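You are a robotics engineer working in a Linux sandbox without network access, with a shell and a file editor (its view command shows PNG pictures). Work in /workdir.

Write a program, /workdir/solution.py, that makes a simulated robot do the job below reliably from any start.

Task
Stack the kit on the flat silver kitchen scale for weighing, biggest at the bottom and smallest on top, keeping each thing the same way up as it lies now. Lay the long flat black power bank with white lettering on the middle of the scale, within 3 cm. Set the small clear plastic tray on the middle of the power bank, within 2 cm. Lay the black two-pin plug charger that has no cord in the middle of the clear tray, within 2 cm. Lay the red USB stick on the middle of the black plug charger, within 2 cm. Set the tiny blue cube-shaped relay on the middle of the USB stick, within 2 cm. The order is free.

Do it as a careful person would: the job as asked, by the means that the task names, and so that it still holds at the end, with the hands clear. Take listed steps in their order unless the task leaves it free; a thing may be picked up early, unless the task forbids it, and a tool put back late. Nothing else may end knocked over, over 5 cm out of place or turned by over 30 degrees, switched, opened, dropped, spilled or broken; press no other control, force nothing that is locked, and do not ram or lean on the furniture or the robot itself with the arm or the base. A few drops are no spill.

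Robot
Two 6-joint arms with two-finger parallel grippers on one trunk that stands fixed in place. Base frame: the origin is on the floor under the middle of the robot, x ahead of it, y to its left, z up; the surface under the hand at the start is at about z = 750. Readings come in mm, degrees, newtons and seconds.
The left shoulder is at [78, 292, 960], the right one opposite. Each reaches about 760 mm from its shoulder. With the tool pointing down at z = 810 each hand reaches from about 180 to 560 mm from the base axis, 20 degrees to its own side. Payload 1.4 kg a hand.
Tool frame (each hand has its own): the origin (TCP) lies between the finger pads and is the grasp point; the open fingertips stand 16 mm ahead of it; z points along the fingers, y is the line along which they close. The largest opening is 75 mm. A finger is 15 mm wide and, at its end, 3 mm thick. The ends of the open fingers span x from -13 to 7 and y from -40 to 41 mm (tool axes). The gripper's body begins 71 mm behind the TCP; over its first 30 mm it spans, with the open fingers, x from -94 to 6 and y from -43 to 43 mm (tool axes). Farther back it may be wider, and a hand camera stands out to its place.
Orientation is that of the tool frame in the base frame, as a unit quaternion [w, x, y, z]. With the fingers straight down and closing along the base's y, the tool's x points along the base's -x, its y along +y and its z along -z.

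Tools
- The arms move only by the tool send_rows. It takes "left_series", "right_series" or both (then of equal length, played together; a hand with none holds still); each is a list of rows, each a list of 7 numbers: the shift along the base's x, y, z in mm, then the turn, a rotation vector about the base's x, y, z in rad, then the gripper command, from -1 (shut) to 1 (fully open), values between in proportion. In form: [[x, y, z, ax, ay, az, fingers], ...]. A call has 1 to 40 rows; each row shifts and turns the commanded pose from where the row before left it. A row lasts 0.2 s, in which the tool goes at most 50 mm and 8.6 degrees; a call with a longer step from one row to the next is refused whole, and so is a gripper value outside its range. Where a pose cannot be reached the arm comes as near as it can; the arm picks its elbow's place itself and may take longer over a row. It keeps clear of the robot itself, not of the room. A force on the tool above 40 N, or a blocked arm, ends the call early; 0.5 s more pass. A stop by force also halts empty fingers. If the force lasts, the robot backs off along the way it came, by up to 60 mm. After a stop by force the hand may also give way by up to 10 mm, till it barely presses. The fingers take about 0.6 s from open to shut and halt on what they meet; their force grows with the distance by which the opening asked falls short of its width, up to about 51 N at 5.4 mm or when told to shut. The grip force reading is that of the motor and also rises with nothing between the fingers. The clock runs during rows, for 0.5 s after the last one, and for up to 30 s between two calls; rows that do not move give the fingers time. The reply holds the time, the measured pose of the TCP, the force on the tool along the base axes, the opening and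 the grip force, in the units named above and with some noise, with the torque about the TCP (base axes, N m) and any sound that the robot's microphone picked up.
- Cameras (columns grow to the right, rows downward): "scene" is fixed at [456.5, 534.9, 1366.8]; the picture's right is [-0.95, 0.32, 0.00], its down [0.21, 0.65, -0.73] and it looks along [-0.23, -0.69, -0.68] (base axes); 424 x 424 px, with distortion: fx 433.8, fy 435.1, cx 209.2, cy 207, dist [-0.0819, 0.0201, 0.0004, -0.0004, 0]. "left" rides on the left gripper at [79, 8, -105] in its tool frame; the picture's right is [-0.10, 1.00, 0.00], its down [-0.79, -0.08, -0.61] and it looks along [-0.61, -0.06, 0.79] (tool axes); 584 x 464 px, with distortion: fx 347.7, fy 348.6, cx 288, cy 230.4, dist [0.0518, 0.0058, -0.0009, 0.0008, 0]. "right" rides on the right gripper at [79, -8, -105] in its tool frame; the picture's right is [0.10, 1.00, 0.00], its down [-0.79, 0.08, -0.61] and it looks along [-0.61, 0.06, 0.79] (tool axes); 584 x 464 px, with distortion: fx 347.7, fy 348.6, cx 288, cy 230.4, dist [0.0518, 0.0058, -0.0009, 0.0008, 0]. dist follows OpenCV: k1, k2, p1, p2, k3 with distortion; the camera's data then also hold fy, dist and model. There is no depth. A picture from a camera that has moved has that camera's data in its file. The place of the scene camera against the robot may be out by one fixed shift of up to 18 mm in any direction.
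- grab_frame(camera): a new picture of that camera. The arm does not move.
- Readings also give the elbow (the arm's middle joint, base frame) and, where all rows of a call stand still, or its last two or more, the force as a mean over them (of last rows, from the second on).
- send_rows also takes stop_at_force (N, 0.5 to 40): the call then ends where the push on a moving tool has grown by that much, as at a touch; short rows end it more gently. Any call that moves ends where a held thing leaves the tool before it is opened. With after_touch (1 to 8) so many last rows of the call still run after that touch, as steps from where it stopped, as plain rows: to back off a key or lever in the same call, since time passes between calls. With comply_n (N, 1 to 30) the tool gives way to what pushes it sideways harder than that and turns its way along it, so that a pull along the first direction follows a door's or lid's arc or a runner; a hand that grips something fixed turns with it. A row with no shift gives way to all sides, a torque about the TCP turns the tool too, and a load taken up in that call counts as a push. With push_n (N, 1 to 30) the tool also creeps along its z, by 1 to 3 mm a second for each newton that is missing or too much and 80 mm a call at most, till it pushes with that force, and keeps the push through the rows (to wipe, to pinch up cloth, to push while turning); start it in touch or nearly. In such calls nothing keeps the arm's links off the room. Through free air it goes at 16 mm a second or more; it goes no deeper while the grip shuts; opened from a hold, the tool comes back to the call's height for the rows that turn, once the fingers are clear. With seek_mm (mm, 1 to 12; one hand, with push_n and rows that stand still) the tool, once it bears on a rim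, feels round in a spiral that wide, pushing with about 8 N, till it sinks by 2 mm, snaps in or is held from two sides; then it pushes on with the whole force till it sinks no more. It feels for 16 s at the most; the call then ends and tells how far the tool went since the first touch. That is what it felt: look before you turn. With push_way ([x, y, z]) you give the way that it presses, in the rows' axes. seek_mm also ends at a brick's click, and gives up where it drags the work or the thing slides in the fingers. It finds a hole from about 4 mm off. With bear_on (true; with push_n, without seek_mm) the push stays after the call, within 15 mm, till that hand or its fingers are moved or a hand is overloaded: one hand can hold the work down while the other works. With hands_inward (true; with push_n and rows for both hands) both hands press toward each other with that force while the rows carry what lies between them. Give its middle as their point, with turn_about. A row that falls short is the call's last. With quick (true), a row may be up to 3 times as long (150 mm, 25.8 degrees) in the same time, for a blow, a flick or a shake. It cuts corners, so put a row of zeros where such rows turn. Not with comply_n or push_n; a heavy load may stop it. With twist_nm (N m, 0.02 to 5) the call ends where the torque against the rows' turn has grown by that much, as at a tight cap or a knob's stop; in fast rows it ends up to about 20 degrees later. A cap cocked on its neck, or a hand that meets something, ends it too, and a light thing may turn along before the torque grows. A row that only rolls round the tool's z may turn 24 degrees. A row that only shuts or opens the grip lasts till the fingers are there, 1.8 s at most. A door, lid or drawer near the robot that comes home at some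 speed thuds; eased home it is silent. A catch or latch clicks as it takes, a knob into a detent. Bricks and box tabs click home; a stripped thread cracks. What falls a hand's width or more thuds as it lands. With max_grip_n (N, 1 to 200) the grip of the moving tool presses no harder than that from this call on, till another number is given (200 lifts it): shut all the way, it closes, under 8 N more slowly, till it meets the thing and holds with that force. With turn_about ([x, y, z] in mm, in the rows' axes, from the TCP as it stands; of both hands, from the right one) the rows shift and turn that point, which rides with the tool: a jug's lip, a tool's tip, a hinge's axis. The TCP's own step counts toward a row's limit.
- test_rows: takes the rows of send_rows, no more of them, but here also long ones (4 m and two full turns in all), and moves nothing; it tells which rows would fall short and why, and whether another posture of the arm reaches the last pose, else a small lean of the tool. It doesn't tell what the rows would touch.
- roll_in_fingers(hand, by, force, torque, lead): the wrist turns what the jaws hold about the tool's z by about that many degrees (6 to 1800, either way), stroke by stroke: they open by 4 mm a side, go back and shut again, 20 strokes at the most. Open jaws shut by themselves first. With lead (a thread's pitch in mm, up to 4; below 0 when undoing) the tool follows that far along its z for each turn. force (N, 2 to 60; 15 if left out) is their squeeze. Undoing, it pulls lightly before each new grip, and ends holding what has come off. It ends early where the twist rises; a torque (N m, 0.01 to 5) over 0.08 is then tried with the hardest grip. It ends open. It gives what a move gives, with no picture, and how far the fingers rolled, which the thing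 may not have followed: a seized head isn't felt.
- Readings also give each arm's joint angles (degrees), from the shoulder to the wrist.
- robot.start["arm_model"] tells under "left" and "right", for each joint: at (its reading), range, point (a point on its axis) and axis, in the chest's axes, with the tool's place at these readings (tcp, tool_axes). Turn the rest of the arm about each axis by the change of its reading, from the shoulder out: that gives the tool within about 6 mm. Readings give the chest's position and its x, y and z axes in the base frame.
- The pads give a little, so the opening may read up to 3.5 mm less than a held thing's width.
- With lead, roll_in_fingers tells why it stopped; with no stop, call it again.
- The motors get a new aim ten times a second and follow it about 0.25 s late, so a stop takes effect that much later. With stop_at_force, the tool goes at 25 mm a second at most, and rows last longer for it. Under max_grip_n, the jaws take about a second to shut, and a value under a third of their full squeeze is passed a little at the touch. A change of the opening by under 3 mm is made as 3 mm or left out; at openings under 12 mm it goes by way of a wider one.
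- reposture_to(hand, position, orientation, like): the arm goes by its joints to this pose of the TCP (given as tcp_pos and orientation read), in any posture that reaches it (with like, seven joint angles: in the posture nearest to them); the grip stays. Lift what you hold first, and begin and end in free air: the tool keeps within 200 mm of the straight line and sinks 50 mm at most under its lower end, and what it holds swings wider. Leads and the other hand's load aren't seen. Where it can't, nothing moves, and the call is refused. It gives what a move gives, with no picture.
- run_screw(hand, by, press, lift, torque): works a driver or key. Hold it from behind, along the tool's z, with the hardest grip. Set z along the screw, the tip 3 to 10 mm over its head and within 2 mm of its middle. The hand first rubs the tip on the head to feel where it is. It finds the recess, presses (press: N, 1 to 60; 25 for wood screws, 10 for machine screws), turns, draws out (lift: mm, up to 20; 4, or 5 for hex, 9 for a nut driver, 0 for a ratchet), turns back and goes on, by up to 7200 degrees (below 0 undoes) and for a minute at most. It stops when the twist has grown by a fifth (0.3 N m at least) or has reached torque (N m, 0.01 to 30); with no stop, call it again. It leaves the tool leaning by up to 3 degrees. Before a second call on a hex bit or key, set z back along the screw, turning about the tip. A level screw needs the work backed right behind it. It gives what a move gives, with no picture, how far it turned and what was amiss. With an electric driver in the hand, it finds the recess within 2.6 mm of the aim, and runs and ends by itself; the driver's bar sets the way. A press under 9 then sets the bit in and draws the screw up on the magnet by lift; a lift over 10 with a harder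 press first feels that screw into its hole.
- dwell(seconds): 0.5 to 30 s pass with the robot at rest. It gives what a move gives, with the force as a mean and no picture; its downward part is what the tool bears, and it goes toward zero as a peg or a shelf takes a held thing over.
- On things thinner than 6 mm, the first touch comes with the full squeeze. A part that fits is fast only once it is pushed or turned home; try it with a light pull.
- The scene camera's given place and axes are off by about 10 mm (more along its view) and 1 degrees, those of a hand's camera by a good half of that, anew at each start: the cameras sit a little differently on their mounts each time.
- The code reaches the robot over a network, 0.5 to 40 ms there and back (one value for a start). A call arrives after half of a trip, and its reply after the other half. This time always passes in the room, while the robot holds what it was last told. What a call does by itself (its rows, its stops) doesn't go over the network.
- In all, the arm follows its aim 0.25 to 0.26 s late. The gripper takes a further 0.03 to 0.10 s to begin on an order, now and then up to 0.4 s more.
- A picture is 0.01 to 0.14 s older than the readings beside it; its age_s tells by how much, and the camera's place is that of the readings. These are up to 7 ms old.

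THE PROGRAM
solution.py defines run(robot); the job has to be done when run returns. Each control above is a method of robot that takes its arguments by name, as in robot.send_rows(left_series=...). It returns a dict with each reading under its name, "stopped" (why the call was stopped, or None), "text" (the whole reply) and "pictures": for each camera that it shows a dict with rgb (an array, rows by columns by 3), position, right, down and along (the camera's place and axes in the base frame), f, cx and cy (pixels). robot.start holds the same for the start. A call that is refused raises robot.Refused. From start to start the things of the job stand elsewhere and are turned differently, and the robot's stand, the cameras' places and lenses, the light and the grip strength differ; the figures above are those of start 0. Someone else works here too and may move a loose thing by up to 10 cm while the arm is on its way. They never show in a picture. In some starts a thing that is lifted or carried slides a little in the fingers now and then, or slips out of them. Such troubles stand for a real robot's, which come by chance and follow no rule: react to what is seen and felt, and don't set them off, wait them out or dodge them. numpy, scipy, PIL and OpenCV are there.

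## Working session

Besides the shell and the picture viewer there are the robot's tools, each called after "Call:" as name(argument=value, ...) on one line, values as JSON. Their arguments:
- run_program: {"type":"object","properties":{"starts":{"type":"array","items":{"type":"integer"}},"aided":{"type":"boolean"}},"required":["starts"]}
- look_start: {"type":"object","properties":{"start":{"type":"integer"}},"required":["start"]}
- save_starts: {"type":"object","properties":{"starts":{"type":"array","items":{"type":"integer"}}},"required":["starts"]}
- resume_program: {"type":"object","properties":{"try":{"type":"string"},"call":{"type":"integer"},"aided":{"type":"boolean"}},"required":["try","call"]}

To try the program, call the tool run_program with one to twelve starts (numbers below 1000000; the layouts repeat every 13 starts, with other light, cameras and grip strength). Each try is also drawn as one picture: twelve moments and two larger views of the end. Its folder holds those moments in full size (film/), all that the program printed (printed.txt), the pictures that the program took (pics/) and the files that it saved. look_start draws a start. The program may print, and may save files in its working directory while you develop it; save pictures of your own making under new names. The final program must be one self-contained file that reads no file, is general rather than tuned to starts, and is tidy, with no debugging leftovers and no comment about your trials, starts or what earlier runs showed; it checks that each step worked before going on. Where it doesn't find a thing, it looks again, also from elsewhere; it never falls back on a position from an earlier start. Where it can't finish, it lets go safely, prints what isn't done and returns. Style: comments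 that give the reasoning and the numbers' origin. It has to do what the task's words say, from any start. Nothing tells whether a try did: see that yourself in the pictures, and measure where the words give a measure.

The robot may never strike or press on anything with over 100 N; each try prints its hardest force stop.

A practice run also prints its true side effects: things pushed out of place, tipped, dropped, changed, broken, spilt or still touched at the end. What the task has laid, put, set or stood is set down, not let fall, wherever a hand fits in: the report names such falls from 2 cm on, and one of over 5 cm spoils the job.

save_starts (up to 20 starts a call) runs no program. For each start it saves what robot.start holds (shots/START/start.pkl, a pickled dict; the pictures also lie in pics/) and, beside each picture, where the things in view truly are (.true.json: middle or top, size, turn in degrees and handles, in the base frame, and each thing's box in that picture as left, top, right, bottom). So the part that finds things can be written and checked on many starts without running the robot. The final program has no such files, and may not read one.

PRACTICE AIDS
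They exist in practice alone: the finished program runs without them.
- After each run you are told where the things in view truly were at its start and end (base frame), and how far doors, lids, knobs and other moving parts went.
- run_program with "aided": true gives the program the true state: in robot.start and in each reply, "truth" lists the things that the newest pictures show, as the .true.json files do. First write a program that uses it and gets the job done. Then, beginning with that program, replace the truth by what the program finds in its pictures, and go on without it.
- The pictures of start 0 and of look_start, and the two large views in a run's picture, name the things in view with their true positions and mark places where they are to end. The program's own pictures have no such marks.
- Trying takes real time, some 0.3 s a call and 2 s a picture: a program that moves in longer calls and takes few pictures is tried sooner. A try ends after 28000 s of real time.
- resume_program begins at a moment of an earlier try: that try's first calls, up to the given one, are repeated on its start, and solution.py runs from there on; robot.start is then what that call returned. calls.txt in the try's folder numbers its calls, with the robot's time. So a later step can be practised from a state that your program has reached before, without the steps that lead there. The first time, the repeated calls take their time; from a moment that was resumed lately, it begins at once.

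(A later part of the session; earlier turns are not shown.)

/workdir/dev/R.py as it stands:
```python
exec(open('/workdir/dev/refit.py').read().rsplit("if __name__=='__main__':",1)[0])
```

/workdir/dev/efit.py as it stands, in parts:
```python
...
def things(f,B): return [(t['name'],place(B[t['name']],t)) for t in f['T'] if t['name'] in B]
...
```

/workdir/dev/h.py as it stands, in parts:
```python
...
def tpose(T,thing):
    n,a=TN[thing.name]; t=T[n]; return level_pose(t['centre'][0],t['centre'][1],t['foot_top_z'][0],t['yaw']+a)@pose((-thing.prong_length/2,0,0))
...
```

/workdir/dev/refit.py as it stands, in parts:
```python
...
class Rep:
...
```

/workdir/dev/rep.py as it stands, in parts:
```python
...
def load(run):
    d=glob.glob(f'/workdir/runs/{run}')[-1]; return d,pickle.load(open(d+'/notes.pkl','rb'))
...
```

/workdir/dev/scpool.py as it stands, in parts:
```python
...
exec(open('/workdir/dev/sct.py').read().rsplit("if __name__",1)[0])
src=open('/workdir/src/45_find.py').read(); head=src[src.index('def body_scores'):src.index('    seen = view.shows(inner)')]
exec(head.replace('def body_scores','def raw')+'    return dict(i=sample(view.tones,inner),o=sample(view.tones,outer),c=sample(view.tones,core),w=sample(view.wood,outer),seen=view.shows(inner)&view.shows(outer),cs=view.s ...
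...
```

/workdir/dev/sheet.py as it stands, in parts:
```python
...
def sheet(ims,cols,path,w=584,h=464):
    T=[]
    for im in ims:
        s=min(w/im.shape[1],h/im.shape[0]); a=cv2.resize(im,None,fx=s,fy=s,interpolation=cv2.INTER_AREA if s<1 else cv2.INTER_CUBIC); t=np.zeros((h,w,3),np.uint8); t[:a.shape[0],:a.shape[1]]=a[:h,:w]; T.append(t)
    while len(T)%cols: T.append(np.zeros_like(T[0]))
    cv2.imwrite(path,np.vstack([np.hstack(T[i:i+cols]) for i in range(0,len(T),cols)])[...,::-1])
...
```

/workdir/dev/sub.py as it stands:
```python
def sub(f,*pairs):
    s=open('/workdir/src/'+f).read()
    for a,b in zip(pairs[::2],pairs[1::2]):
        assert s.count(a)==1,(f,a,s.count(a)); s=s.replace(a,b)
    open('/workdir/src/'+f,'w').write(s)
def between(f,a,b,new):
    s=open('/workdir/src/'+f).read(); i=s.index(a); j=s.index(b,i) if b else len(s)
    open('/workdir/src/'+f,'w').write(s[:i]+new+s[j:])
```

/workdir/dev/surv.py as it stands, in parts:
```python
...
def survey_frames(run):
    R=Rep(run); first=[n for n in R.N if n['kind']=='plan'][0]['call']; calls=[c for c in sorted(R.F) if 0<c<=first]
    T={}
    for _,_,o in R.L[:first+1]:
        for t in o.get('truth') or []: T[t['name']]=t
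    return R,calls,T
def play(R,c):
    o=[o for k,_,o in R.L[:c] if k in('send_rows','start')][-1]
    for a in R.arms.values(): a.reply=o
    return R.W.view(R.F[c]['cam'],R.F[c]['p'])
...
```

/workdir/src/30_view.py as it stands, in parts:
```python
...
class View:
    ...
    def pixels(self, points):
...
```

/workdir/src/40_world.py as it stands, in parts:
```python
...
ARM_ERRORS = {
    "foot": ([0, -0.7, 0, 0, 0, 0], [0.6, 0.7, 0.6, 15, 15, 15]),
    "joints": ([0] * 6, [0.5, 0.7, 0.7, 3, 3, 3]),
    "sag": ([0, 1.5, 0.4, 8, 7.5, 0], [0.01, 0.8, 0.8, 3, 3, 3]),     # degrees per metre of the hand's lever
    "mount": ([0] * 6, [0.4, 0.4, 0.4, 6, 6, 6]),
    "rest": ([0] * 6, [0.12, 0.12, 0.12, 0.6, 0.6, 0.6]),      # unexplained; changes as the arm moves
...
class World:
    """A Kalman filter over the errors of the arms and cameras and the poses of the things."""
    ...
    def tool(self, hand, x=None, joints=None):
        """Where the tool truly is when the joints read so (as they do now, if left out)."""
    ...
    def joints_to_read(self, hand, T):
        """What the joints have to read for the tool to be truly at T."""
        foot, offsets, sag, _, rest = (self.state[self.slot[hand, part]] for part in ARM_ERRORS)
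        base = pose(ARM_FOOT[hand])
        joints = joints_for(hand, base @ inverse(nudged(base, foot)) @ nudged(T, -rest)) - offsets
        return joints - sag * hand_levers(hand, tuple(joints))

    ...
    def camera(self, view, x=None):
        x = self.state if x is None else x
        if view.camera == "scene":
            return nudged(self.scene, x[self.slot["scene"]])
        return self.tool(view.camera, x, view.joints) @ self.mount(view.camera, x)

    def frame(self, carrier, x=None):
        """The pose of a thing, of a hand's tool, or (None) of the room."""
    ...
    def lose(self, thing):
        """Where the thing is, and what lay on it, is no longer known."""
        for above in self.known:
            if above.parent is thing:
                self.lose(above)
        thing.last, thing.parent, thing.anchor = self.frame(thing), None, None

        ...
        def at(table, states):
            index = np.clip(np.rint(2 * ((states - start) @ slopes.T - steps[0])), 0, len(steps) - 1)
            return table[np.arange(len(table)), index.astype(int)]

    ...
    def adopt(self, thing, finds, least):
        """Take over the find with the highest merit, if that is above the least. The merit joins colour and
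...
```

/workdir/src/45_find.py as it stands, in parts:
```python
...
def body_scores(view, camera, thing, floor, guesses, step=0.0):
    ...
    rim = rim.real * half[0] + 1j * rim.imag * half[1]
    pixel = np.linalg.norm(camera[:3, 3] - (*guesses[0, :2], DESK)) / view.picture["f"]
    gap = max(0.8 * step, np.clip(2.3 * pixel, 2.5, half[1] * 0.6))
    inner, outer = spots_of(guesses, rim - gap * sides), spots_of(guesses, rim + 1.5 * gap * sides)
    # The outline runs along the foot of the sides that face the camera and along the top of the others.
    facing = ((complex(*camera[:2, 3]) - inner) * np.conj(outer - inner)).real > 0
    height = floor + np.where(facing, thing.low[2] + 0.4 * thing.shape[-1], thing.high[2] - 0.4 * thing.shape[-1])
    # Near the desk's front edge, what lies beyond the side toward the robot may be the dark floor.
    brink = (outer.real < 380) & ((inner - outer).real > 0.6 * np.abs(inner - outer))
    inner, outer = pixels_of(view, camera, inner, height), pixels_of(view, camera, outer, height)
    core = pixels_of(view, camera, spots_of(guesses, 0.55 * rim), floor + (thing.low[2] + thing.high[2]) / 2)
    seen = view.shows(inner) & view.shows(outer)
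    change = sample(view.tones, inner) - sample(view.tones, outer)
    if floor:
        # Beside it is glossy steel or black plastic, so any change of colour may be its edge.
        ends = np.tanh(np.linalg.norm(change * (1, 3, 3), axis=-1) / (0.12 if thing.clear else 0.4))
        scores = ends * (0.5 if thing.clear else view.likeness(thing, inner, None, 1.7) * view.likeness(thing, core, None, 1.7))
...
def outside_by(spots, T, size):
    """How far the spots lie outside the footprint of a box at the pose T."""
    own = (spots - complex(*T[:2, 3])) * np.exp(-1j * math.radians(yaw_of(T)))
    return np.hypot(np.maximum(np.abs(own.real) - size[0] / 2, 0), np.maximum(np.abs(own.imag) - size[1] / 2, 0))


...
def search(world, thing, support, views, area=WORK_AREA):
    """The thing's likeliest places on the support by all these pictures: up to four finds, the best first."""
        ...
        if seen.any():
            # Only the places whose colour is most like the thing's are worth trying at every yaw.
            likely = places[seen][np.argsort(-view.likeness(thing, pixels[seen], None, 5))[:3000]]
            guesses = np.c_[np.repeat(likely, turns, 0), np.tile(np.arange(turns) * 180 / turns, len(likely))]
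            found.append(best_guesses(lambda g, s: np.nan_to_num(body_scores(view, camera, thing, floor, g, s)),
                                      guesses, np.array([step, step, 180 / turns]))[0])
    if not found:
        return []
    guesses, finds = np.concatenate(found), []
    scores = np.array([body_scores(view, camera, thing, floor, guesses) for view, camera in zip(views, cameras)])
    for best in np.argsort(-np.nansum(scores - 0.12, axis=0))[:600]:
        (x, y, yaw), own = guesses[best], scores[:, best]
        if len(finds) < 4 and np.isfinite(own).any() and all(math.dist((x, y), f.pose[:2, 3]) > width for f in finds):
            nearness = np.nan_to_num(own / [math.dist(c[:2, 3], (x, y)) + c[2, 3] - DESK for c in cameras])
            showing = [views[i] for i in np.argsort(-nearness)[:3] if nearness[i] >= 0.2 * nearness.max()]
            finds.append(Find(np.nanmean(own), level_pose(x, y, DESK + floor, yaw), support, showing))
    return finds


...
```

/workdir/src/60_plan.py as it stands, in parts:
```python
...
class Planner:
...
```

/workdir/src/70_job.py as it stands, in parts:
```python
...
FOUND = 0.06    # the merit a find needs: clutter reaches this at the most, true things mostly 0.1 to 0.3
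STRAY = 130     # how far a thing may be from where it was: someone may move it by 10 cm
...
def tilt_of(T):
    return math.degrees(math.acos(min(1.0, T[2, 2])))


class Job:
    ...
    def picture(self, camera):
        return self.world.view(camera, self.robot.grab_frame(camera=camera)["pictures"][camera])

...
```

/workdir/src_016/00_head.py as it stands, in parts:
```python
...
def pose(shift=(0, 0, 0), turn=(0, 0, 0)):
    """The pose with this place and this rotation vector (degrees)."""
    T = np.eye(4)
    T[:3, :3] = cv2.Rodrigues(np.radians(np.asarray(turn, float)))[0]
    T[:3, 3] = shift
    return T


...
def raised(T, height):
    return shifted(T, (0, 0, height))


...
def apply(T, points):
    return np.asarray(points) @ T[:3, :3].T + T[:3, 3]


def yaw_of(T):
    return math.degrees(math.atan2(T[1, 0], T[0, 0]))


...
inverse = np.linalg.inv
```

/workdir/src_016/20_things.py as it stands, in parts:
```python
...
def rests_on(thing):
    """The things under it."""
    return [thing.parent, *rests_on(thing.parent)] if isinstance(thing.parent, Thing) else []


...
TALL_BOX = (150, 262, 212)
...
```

View /workdir/view/s.png

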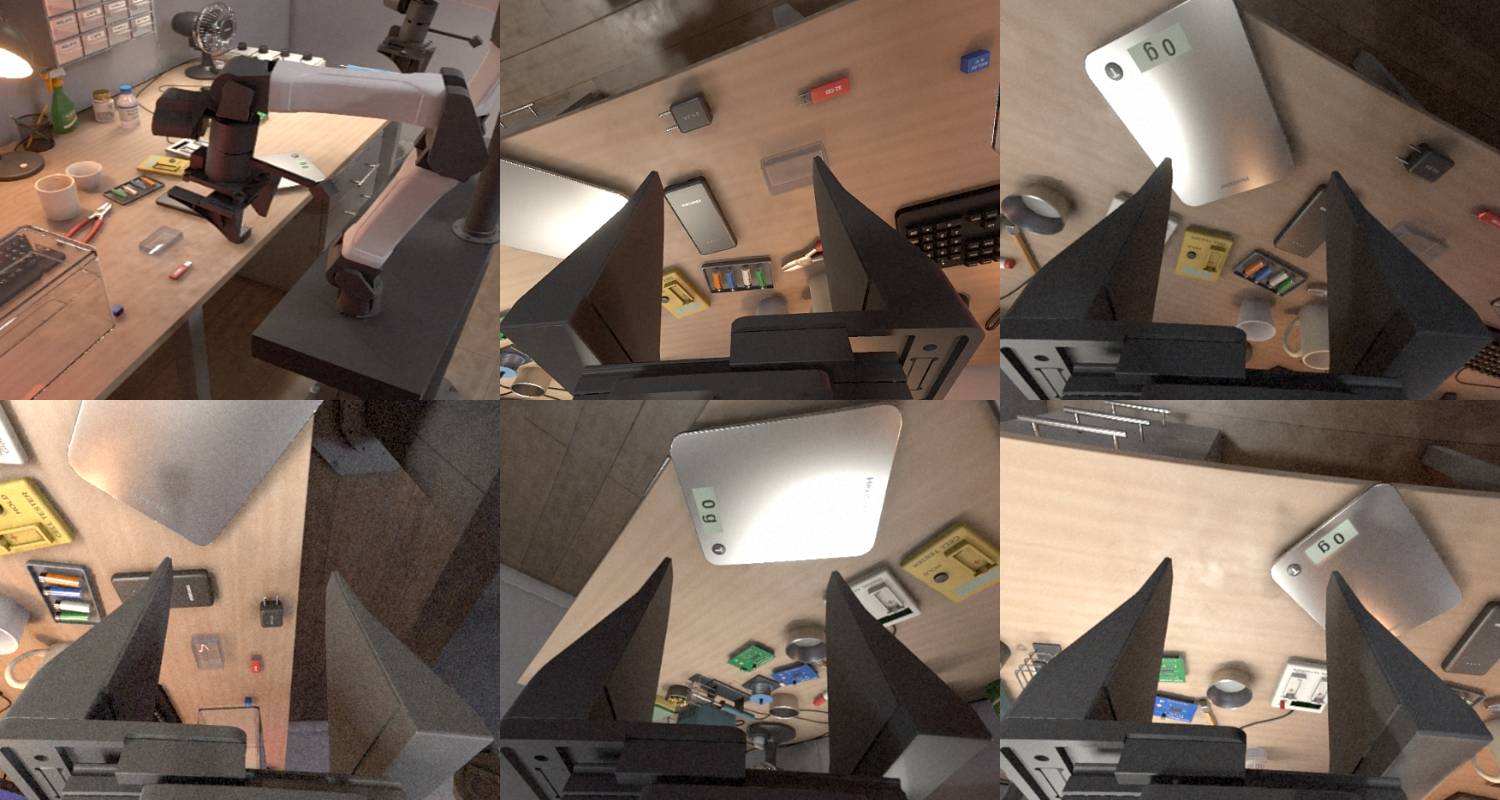

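```bash
cd /workdir; export OMP_NUM_THREADS=1; python - <<'E'
exec(open('/workdir/dev/surv.py').read().split('if __name__')[0])
ims=[]
for run in ('016_start41','016_start45','014_start4'):
    R,calls,T=survey_frames(run); v=play(R,calls[0]); W=R.W; rgb=v.picture['rgb']; im=(255*np.clip(rgb/np.percentile(rgb,99),0,1)**.7).astype(np.uint8); im=cv2.resize(im,None,fx=1.4,fy=1.4,interpolation=cv2.INTER_CUBIC)
    cs,_=cv2.findContours(cv2.resize(v.open,None,fx=1.4,fy=1.4,interpolation=cv2.INTER_NEAREST),cv2.RETR_LIST,cv2.CHAIN_APPROX_SIMPLE); cv2.drawContours(im,cs,-1,(90,90,255),1)
    for f in search(W,W.things[3],None,[v]):
        u=v.pixels(apply(inverse(W.camera(v)),f.pose[:3,3]))*1.4; cv2.circle(im,u.astype(int).tolist(),14,(0,255,0),1); print(run,f.pose[:2,3].round(),round(f.score,2))
    ims.append(im)
sheet(ims,3,'/workdir/view/s.png',594,594)
E
```

```text
016_start41 [ 269. -340.] 0.34
016_start41 [ 269. -301.] 0.31
016_start45 [391.  75.] 0.43
016_start45 [363. -96.] 0.4
014_start4 [258. 113.] 0.32
014_start4 [596. -49.] 0.3
014_start4 [567.  -9.] 0.28
014_start4 [ 407. -107.] 0.27
```

View /workdir/view/s.png

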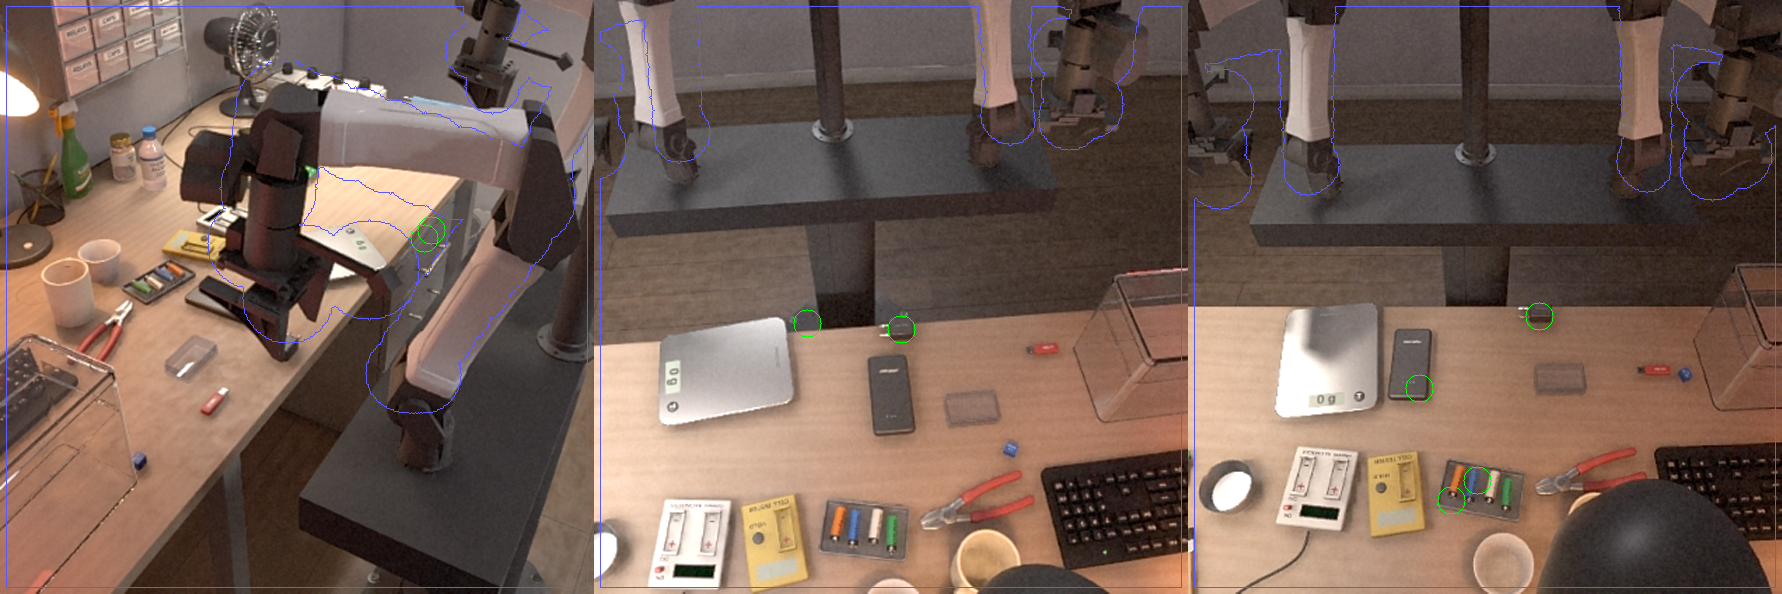

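```bash
cd /workdir; export OMP_NUM_THREADS=1; python - <<'E'
exec(open('/workdir/dev/sub.py').read())
sub('45_find.py',"real > 0.6 * np.abs(inner - outer))","real > 0.8 * np.abs(inner - outer))")
E
time (timeout 570 python dev/resurv.py "ALL[::-2]" > /tmp/a.txt 2>&1 & timeout 570 python dev/resurv.py "ALL[-2::-2]" > /tmp/b.txt 2>&1; wait); cat /tmp/a.txt /tmp/b.txt | grep -E '\[.*\].*\[|LOST| e[0-9]|rror'; cat dev/refind.py
```

```text
016_start58 re e1 y4 off [-2.  5.] 19s
015_start6 re e1 y12 off [-4.  4.] 36s
014_start4 [ki-FALSE1 70/98=0.303] [pl+1 32/69=0.044] [pl-FALSE1 30/71=0.048] [pl-FALSE1 28/71=0.043] off [-6. -4.] 27s
014_start1 ki e4 y0 off [2. 1.] 23s
016_start56 ki e5 y-0 off [-1. -3.] 22s
016_start51 ki e5 y-1 [pl+2 31/79=0.076] off [1. 2.] 23s
016_start45 [pl-FALSE1 39/75=0.080] [pl-FALSE1 34/66=0.037] off [-3. -1.] 24s
016_start41 ki e5 y-0 [po-FALSE1 29/70=0.045] [pl-FALSE1 27/68=0.035] [re+1 23/90=0.079] [po+3 22/98=0.093] off [-5.  3.] 30s
014_start6 re e1 y12 off [-5.  4.] 26s
014_start25 ki e4 y-1 [pl+3 26/81=0.068] off [-1.  2.] 23s
exec(open('/workdir/dev/R.py').read())
runs=[os.path.basename(os.path.dirname(p)) for p in sorted(glob.glob('/workdir/runs/%s/notes.pkl'%sys.argv[1]))]
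for run in runs:
    R=Rep(run); W=R.W; line=run+' '; done=set()
    for i,n in enumerate(R.N):
        if n['kind']=='place':
            c=[m for m in R.N[:i] if m['kind']=='fit'][-1]['call']; p=[m for m in R.N[:i] if m['kind']=='plan'][-1]
            _,v=R.at(c,'after'); t=[t for t in W.things if t.name==p['thing']][0]
            if t.parent is None or t.name in done: continue
            done.add(t.name); T0=W.frame(t); sup=t.parent; W.lose(t); near=T0[:2,3]
            F=sorted([(*search(W,t,s,[v],(near-STRAY,near+STRAY)),s) for s in [None,sup,*rests_on(sup)]],key=lambda f:-f[0])
            ok=any(f[0]>FOUND and W.adopt(t,f[3],f[1],v) for f in F)
            line+='| %s %s '%(t.name[:2],' '.join('%s%.2f'%((f[3].name[:2] if f[3] else '--'),f[0]) for f in F[:3]))+(('OK' if t.parent is sup else 'WRONG')+' %d '%np.linalg.norm((W.frame(t)-T0)[:3,3]) if ok else 'NONE ')
    print(line,flush=True)
real	5m35.125s
user	10m21.150s
sys	0m11.037s
```

```bash
cd /workdir; export OMP_NUM_THREADS=1; python - <<'E'
exec(open('/workdir/dev/surv.py').read().split('if __name__')[0])
for run in ('016_start45',):
    R,calls,T=survey_frames(run); v=play(R,calls[0]); W=R.W
    for f in search(W,W.things[3],None,[v]): print(run,f.pose[:2,3].round(),round(yaw_of(f.pose)),round(f.score,2))
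    print(tpose(T,W.things[3])[:2,3])
    for t in W.things[:3]: print(W.adopt(t,search(W,t,None,[v]),.09), W.frame(t)[:2,3],tpose(T,t)[:2,3])
    for f in search(W,W.things[3],None,[v]): print(run,f.pose[:2,3].round(),round(yaw_of(f.pose)),round(f.score,2))
E
```

```text
016_start45 [391.  75.] 84 0.43
016_start45 [363. -96.] 53 0.4
016_start45 [745. -58.] 65 0.34
[396.   99.5]
True [ 458.99 -228.06] [ 451. -206.]
True [524.35  45.99] [517.  69.]
True [563.19 172.49] [557. 197.]
016_start45 [398.  76.] 84 0.43
016_start45 [372. -93.] 53 0.39
016_start45 [748. -56.] 65 0.34
```

```bash
cd /workdir; export OMP_NUM_THREADS=1; cat > dev/refind.py <<'E'
exec(open('/workdir/dev/R.py').read())
runs=[os.path.basename(os.path.dirname(p)) for p in sorted(glob.glob('/workdir/runs/%s/notes.pkl'%sys.argv[1]))]
LOG=[]; _t=World._try_find
def _tf(W,t,f):
    r=_t(W,t,f); LOG.append('%s%.0f/%.0f'%(f.support.name[:2] if f.support else '--',100*f.score,100*r)); return r
World._try_find=_tf
for run in runs:
    R=Rep(run); W=R.W; line=run+' '; done=set()
    for i,n in enumerate(R.N):
        if n['kind']=='place':
            c=[m for m in R.N[:i] if m['kind']=='fit'][-1]['call']; p=[m for m in R.N[:i] if m['kind']=='plan'][-1]
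            _,v=R.at(c,'after'); t=[t for t in W.things if t.name==p['thing']][0]
            if t.parent is None or t.name in done: continue
            done.add(t.name); T0=W.frame(t); sup=t.parent; W.lose(t); near=T0[:2,3]; del LOG[:]
            ok=W.adopt(t,[f for s in [None,sup,*rests_on(sup)] for f in search(W,t,s,[v],(near-STRAY,near+STRAY))],FOUND)
            line+='| %s %s '%(t.name[:2],' '.join(LOG[:4]))+(('OK' if t.parent is sup else 'WRONG')+' %d '%np.linalg.norm((W.frame(t)-T0)[:3,3]) if ok else 'NONE ')
    print(line,flush=True)
E
(timeout 570 python dev/refind.py "016_start4[357]" > /tmp/a.txt 2>&1 & timeout 570 python dev/refind.py "016_start5[2368]" > /tmp/b.txt 2>&1; wait); cat /tmp/a.txt /tmp/b.txt
```

```text
016_start43 | po ki42/66 OK 6 | cl po50/60 ki46/26 OK 7 | pl cl57/78 po52/46 cl47/35 ki47/39 OK 0 | US pl74/91 OK 0 | re US71/99 OK 0 
016_start45 | po ki25/97 OK 0 | cl po50/85 OK 0 | pl cl60/53 cl59/92 po53/52 OK 0 | US pl54/94 OK 0 | re US55/95 OK 0 
016_start47 | po ki40/62 OK 31 | cl po50/73 ki48/38 OK 7 | pl cl70/55 cl66/50 po59/44 ki34/46 OK 43 | US pl77/94 OK 0 | re cl82/0 US79/97 OK 0 
016_start52 | po ki40/95 OK 0 | cl po50/69 ki46/36 OK 6 | pl ki53/48 po50/33 cl45/72 cl38/62 OK 3 | US pl86/92 OK 0 | re cl82/97 US80/98 WRONG 37 
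016_start53 | po ki37/93 OK 0 | cl po50/69 ki48/36 OK 6 | pl cl61/69 cl50/54 po45/43 po43/51 OK 40 | US pl76/96 OK 0 | re US84/98 OK 0 
016_start56 | po ki41/95 OK 0 | cl po50/73 ki46/27 OK 0 | pl cl51/64 cl44/41 po41/43 po40/31 OK 0 | US pl71/87 OK 0 | re US81/98 OK 0 
016_start58 | po ki43/90 OK 0 | cl po50/82 ki37/11 ki37/7 OK 1 | pl cl59/97 OK 0 | US pl53/88 OK 0 | re US78/97 OK 0 
```

```bash
cd /workdir; export OMP_NUM_THREADS=1; python - <<'E'
exec(open('/workdir/dev/sub.py').read())
sub('45_find.py',"""    guesses, finds = np.concatenate(found), []
""","""    guesses, finds, apart = np.concatenate(found), [], width / 4 if support else width
""","f.pose[:2, 3]) > width for f in finds)","f.pose[:2, 3]) > apart for f in finds)")
E
(timeout 570 python dev/refind.py "016_start4[7]" > /tmp/a.txt 2>&1 & timeout 570 python dev/refind.py "016_start5[23]" > /tmp/b.txt 2>&1; wait); cat /tmp/a.txt /tmp/b.txt; python dev/rep.py 016_start54 | tail -8 | cut -c1-900; python dev/rep.py 016_start41 | cut -c1-700
```

```text
016_start47 | po ki40/62 ki39/95 OK 0 | cl po50/73 ki48/38 ki47/25 ki46/28 OK 7 | pl cl70/55 cl66/50 po59/44 cl55/50 OK 43 | US pl77/94 OK 0 | re cl82/0 US79/97 OK 0 
016_start52 | po ki40/95 ki37/61 OK 0 | cl po50/69 ki46/36 ki45/27 ki43/25 OK 6 | pl ki53/48 po50/33 cl45/72 po39/37 OK 3 | US pl86/92 OK 0 | re cl82/97 US80/98 WRONG 37 
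016_start53 | po ki37/93 ki34/63 OK 0 | cl po50/69 ki48/36 ki46/32 ki46/32 OK 6 | pl cl61/69 cl50/54 cl45/54 po45/43 OK 40 | US pl76/96 OK 0 | re US84/98 OK 0 
68 PLAN cl l t6 l0 ->(410,20) [70 cl8/9] w64.0 s4:0.8 [77 cl8/9] s1:1.1 [80 cl8/9] s8:1.3 w49.6 [91 cl8/6] || [93 cl8/6] s5:1.0 [100 cl8/6] s0:0.7 [102 cl8/6] s4:2.0 w60.6 w74.7 [110 cl9/9] 
110 PLAN cl r t6 l0 ->po(443,-160) [113 cl8/9] w64.0 s1:1.0 [117 cl8/9] s2:0.6 [121 cl7/9] s1:0.8 w49.8 [125 cl7/6] || [127 cl7/6] s0:0.6 [129 cl7/6] s7:0.7 [138 cl7/6] s4:0.5 w60.6 w74.7 [146 cl6/9] 
146 PLAN pl r t12 l0 ->cl(439,-156) [148 pl9/9] w56.6 s0:0.5 [151 pl9/9] s6:0.9 [159 pl9/9] s1:0.6 w42.2 [163 pl9/7] || [165 pl9/7] s2:1.0 MOVED-pl [169 pl9/7] s0:0.8 [171 pl9/7] s4:1.1 w52.8 w74.9 [179 cl6/9 pl9/9] 
179 PLAN US l t0 l0 ->(390,0) [182 US9/9] w32.3 s1:0.4 [186 US9/9] s0:1.0 [188 US8/9] s3:0.9 w17.5 [194 US9/4] || [196 po6/3 US9/4] s0:0.8 [198 po6/2 US9/4] s0:1.0 [200 US9/4] s3:0.7 w28.5 w75.0 [207 US9/9] 
207 PLAN US r t0 l0 ->pl(447,-163) [210 cl4/2 US9/9] w31.9 s0:0.7 [213 US9/9] s0:0.9 [215 US8/9] s5:0.7 w17.5 [223 US8/4] || [225 cl6/7 US8/4] s0:1.2 MOVED-US [227 cl6/7 US8/4] s1:0.7 [230 cl5/8 US8/4] s4:2.0 w28.5 w75.0 [238 cl5/9 US9/9] [244 ki6/3 US8/9] [246 US7/6] [248 ] [250 ] [253 US9/9] [255 cl5/6 US9/9] [257 cl6/9 US8/9] [259 US9/6] adopt-re 
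260 PLAN re l t-6 l30 ->(390,0) w29.6 [263 re9/9] w29.6 s1:0.4 [267 re9/9] s0:1.0 [269 re7/8] s5:0.4 w16.9 [277 re5/7] || TROUBLE(278 the left arm stopped: stopped in row 7 (left hand): the held thing left the tool; the commanded pose is now the measured one) w29.1 w74.5 [283 ] adopt-re 
283 PLAN re l t0 l0 ->(390,0) [285 re7/9] w29.3 s2:1.1 [290 re8/9] s1:0.6 [293 re8/9] s3:0.5 w15.0 [299 re9/3] || MOVED-re [301 re9/3] s2:1.0 [305 re9/4] s2:0.8 [309 re9/4] s3:0.4 w26.0 w75.0 [316 re7/9] 
316 PLAN re r t0 l0 ->US(445,-159) [319 cl4/2 re7/9] w29.8 s3:0.6 [325 re8/9] s0:0.8 [327 re8/9] s5:0.4 w15.0 [335 re9/2] || [337 cl6/7 re9/2] s0:0.8 [339 cl5/7 re9/2] s2:0.8 [343 re9/2] s4:0.1 w26.0 w75.0 [351 cl4/9 re7/9] END 352 cpu131
== 016_start41adopt-ki adopt-po adopt-cl adopt-pl adopt-US [6 pl5/5] [8 pl4/9] [10 po6/9 pl3/5] [12 pl4/9] [15 cl3/5 pl4/9] [17 cl6/9 pl5/9] [19 ] [21 ] adopt-po adopt-pl adopt-re 
22 PLAN po r t30 l0 ->ki(445,-159) [24 po7/8] w75.0 s6:1.0 [33 po6/9] s1:0.5 [36 po4/9] TROUBLE(36 the power bank is not where it was) w75.0 w75.0 [42 ] adopt-po 
42 PLAN po r t30 l0 ->ki(444,-160) [45 po7/7] w75.0 s2:0.9 [50 po5/9] s0:0.8 [52 po4/9] TROUBLE(52 the power bank is not where it was) w75.0 w75.0 [58 ] adopt-po 
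58 PLAN po r t24 l0 ->ki(444,-160) [61 po7/7] w75.0 s8:7.6 [72 po6/9] s0:1.2 [74 po5/9] s6:0.7 w67.7 [83 po9/8] || TROUBLE(83 the right arm has no free way) TROUBLE(83 the right arm has no free way) TROUBLE(83 the right arm has no free way) TROUBLE(83 the right arm has no free way) TROUBLE(83 the right arm has no free way) TROUBLE(83 the right arm has no free way) w75.0 w75.0 END 89 cpu58
```

```bash
cd /workdir; export OMP_NUM_THREADS=1; python - <<'E'
exec(open('/workdir/dev/R.py').read())
R=Rep('016_start41'); n,v=R.at(83,'after'); W=R.W; P=Planner(W); p=[m for m in R.N if m['kind']=='plan'][-1]; P.tall_box=p['box']
t=W.things[1]; print(W.frame(t)[:3,3],yaw_of(W.frame(t)),tilt_of(W.frame(t)),R.arms['right'].joints, W.joints_to_read('right',W.tool('right')))
print({k:v[:3,3].round() for k,v in n['after']['frames'].items()}); print({k:(v['centre'],v['yaw']) for k,v in n['truth'].items() if v})
for part in ARM_ERRORS: print(part,W.state[W.slot['right',part]])
goal=raised(p['target'],22)@inverse(W.frame(t))@W.tool('right'); print(W.joints_to_read('right',goal))
for h in (0,10,20,30,50): print(h,W.joints_to_read('right',raised(W.tool('right'),h)))
E
python dev/rep.py p 016_start41 "[24,36,61,83]" "cols=4,w=440"
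```

```text
[516.97  46.66 757.99] 1.475537644429018 2.33926651788319 [39.55 80.74 18.79 60.14 13.42 36.31] [39.55 80.75 18.79 60.19 13.42 36.31]
{'kitchen scale': array([ 444., -160.,  750.]), 'power bank': array([517.,  47., 758.]), 'clear tray': array([487., 216., 750.]), 'plug charger': array([368., 114., 750.]), 'USB stick': array([401., 280., 750.]), 'relay': array([425., 428., 750.])}
{'kitchen scale': ([447.0, -156.0, 759.0], -41.0), 'power bank': ([516.0, 43.0, 761.0], -88.0), 'clear tray': ([488.0, 214.0, 762.0], -90.0), 'plug charger': ([371.0, 106.0, 762.0], -90.0), 'USB stick': ([403.0, 270.0, 754.0], -90.0), 'relay': ([427.0, 424.0, 758.0], -88.0)}
foot [ 0.08 -1.33  0.04  6.59 -1.73 -4.5 ]
joints [-0.    0.26 -0.57  3.14  0.48 -0.57]
sag [ 0.    1.7   0.22 12.87  6.24  0.02]
mount [ 0.38 -0.53  0.23  0.62 -0.89  0.79]
rest [-0.01 -0.01 -0.01 -0.4  -0.25 -0.65]
[ 18.37  28.02 110.99  16.97 -12.76 -27.28]
0 [39.55 80.75 18.79 60.19 13.42 36.31]
10 [39.53 81.85 14.27 63.59 13.42 36.3 ]
20 [39.52 80.76 14.27 64.68 13.41 36.28]
30 [39.5  79.68 14.27 65.77 13.41 36.27]
50 [39.48 77.53 14.27 67.91 13.4  36.24]
```

View /workdir/view/s.png

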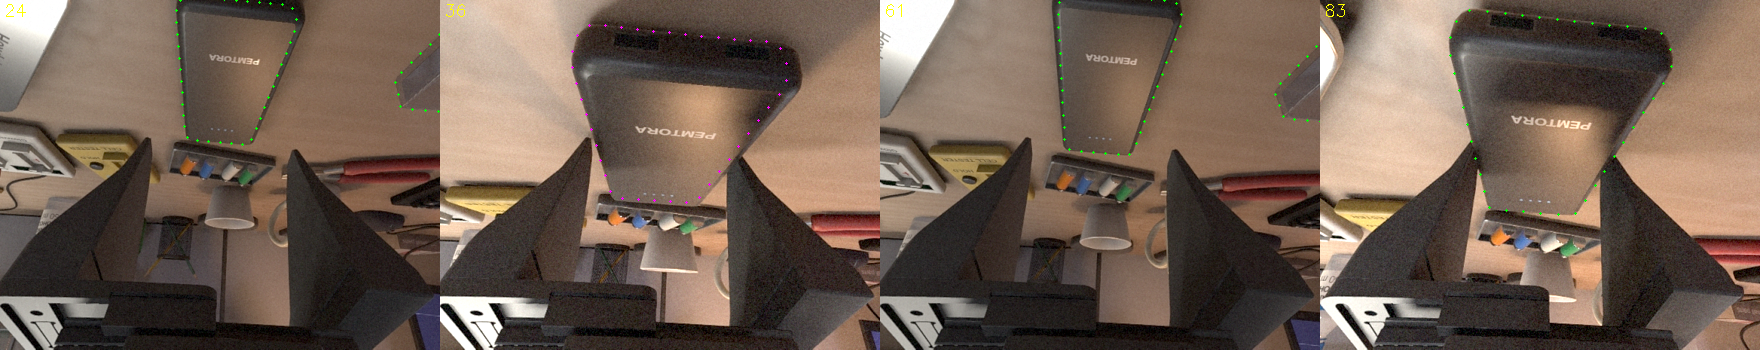

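```bash
cd /workdir; export OMP_NUM_THREADS=1; ls runs/016_start54; cat runs/016_start54/printed.txt | head; python dev/slips.py "01[2-6]*"; python - <<'E'
exec(open('/workdir/dev/rep.py').read().split("if __name__")[0])
for p in sorted(glob.glob('/workdir/runs/01[456]*/notes.pkl')):
    N=pickle.load(open(p,'rb')); P=[n for n in N if n['kind']=='plan']
    s=' '.join('%s:%s t%d l%d'%(n['thing'][:2],n['hand'][0],n['tilt'],n['lean']) for n in P if n['lean'] or abs(n['tilt'])>17)
    F=[n for n in N if n['kind']=='fit' and n['call']<=P[0]['call']][-1]['truth']['relay']; b=P[0]['box']
    print(p.split('/')[-2],len(P),s,'| wall %.0f'%outside_by(np.array([complex(*F['centre'][:2])]),b,TALL_BOX)[0])
E
```

```text
calls.txt
film
film.png
log.pkl
notes.pkl
pics
printed.txt
solution.py
Trouble: the clear tray is not where it was
Trouble: no move brings the relay nearer to its place
Trouble: the left arm stopped: stopped in row 7 (left hand): the held thing left the tool; the commanded pose is now the measured one
014_start4 72 cl -> -- row 11  of 24 the held thing left the  +3 calls 7.1s moved [-21. -59.  30.] [([428.0, 103.0, 762.0], [85.0, 50.0, 24.0], 0)]
014_start6 215 US -> -- row 1 ( of 3 he held thing left the t +0 calls 0.0s moved [0. 0. 0.] [([469.0, 347.0, 754.0], [58.0, 18.0, 9.0], 0)]
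015_start11 40 po -> ki row 5 ( of 29 the held thing left the  +3 calls 4.5s moved [ 0. -4. 38.] [([461.0, -8.0, 758.0], [68.0, 140.0, 16.0], 0)]
015_start11 115 cl -> -- row 7 ( of 24 he held thing left the t +3 calls 5.2s moved [-16. -42.  41.] [([454.0, 171.0, 762.0], [85.0, 50.0, 24.0], 0)]
015_start7 38 po -> ki row 9 ( of 15 the held thing left the  +3 calls 6.9s moved [ 20. -97.  35.] [([385.0, 16.0, 758.0], [68.0, 140.0, 16.0], 0)]
015_start7 215 pl -> cl row 6 ( of 6 the held thing left the  +1 calls 2.5s moved [ 1. -0. 24.] [([357.0, 16.0, 762.0], [62.0, 36.0, 24.0], 0)]
016_start54 278 re -> -- row 7 ( of 31 he held thing left the t +3 calls 5.5s moved [ -2. -18. 128.] [([458.0, 344.0, 759.0], [19.0, 16.0, 16.0], 90)]
014_start1 8 pl:l t24 l0 | wall 145
014_start2 9 po:r t30 l0 po:r t24 l0 pl:r t18 l0 re:l t-6 l30 | wall 29
014_start21 7 US:r t24 l0 | wall 148
014_start25 8  | wall 89
014_start4 9 US:l t24 l0 re:l t24 l24 | wall 30
014_start6 7 po:l t18 l0 US:l t-12 l18 US:l t-12 l18 | wall 188
015_start10 8  | wall 207
015_start11 11  | wall 96
015_start3 9 po:r t18 l0 | wall 143
015_start5 9 cl:l t-6 l-5 | wall 114
015_start6 14 po:r t24 l0 US:l t36 l0 re:l t24 l0 | wall 164
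015_start7 11  | wall 78
015_start9 8  | wall 142
016_start41 3 po:r t30 l0 po:r t30 l0 po:r t24 l0 | wall 32
016_start43 8 US:l t18 l0 re:l t42 l18 | wall 36
016_start45 9 US:l t36 l0 re:l t24 l0 | wall 152
016_start47 8  | wall 140
016_start51 12 pl:r t-6 l12 pl:r t-6 l5 pl:r t0 l5 pl:r t18 l0 pl:r t-6 l5 | wall 84
016_start52 9  | wall 145
016_start53 8 pl:l t18 l0 | wall 142
016_start54 10 po:l t30 l0 re:l t-6 l30 | wall 23
016_start56 9 US:l t18 l0 re:l t24 l24 | wall 31
016_start58 10 US:l t36 l0 US:l t-18 l5 re:l t24 l0 | wall 163
```

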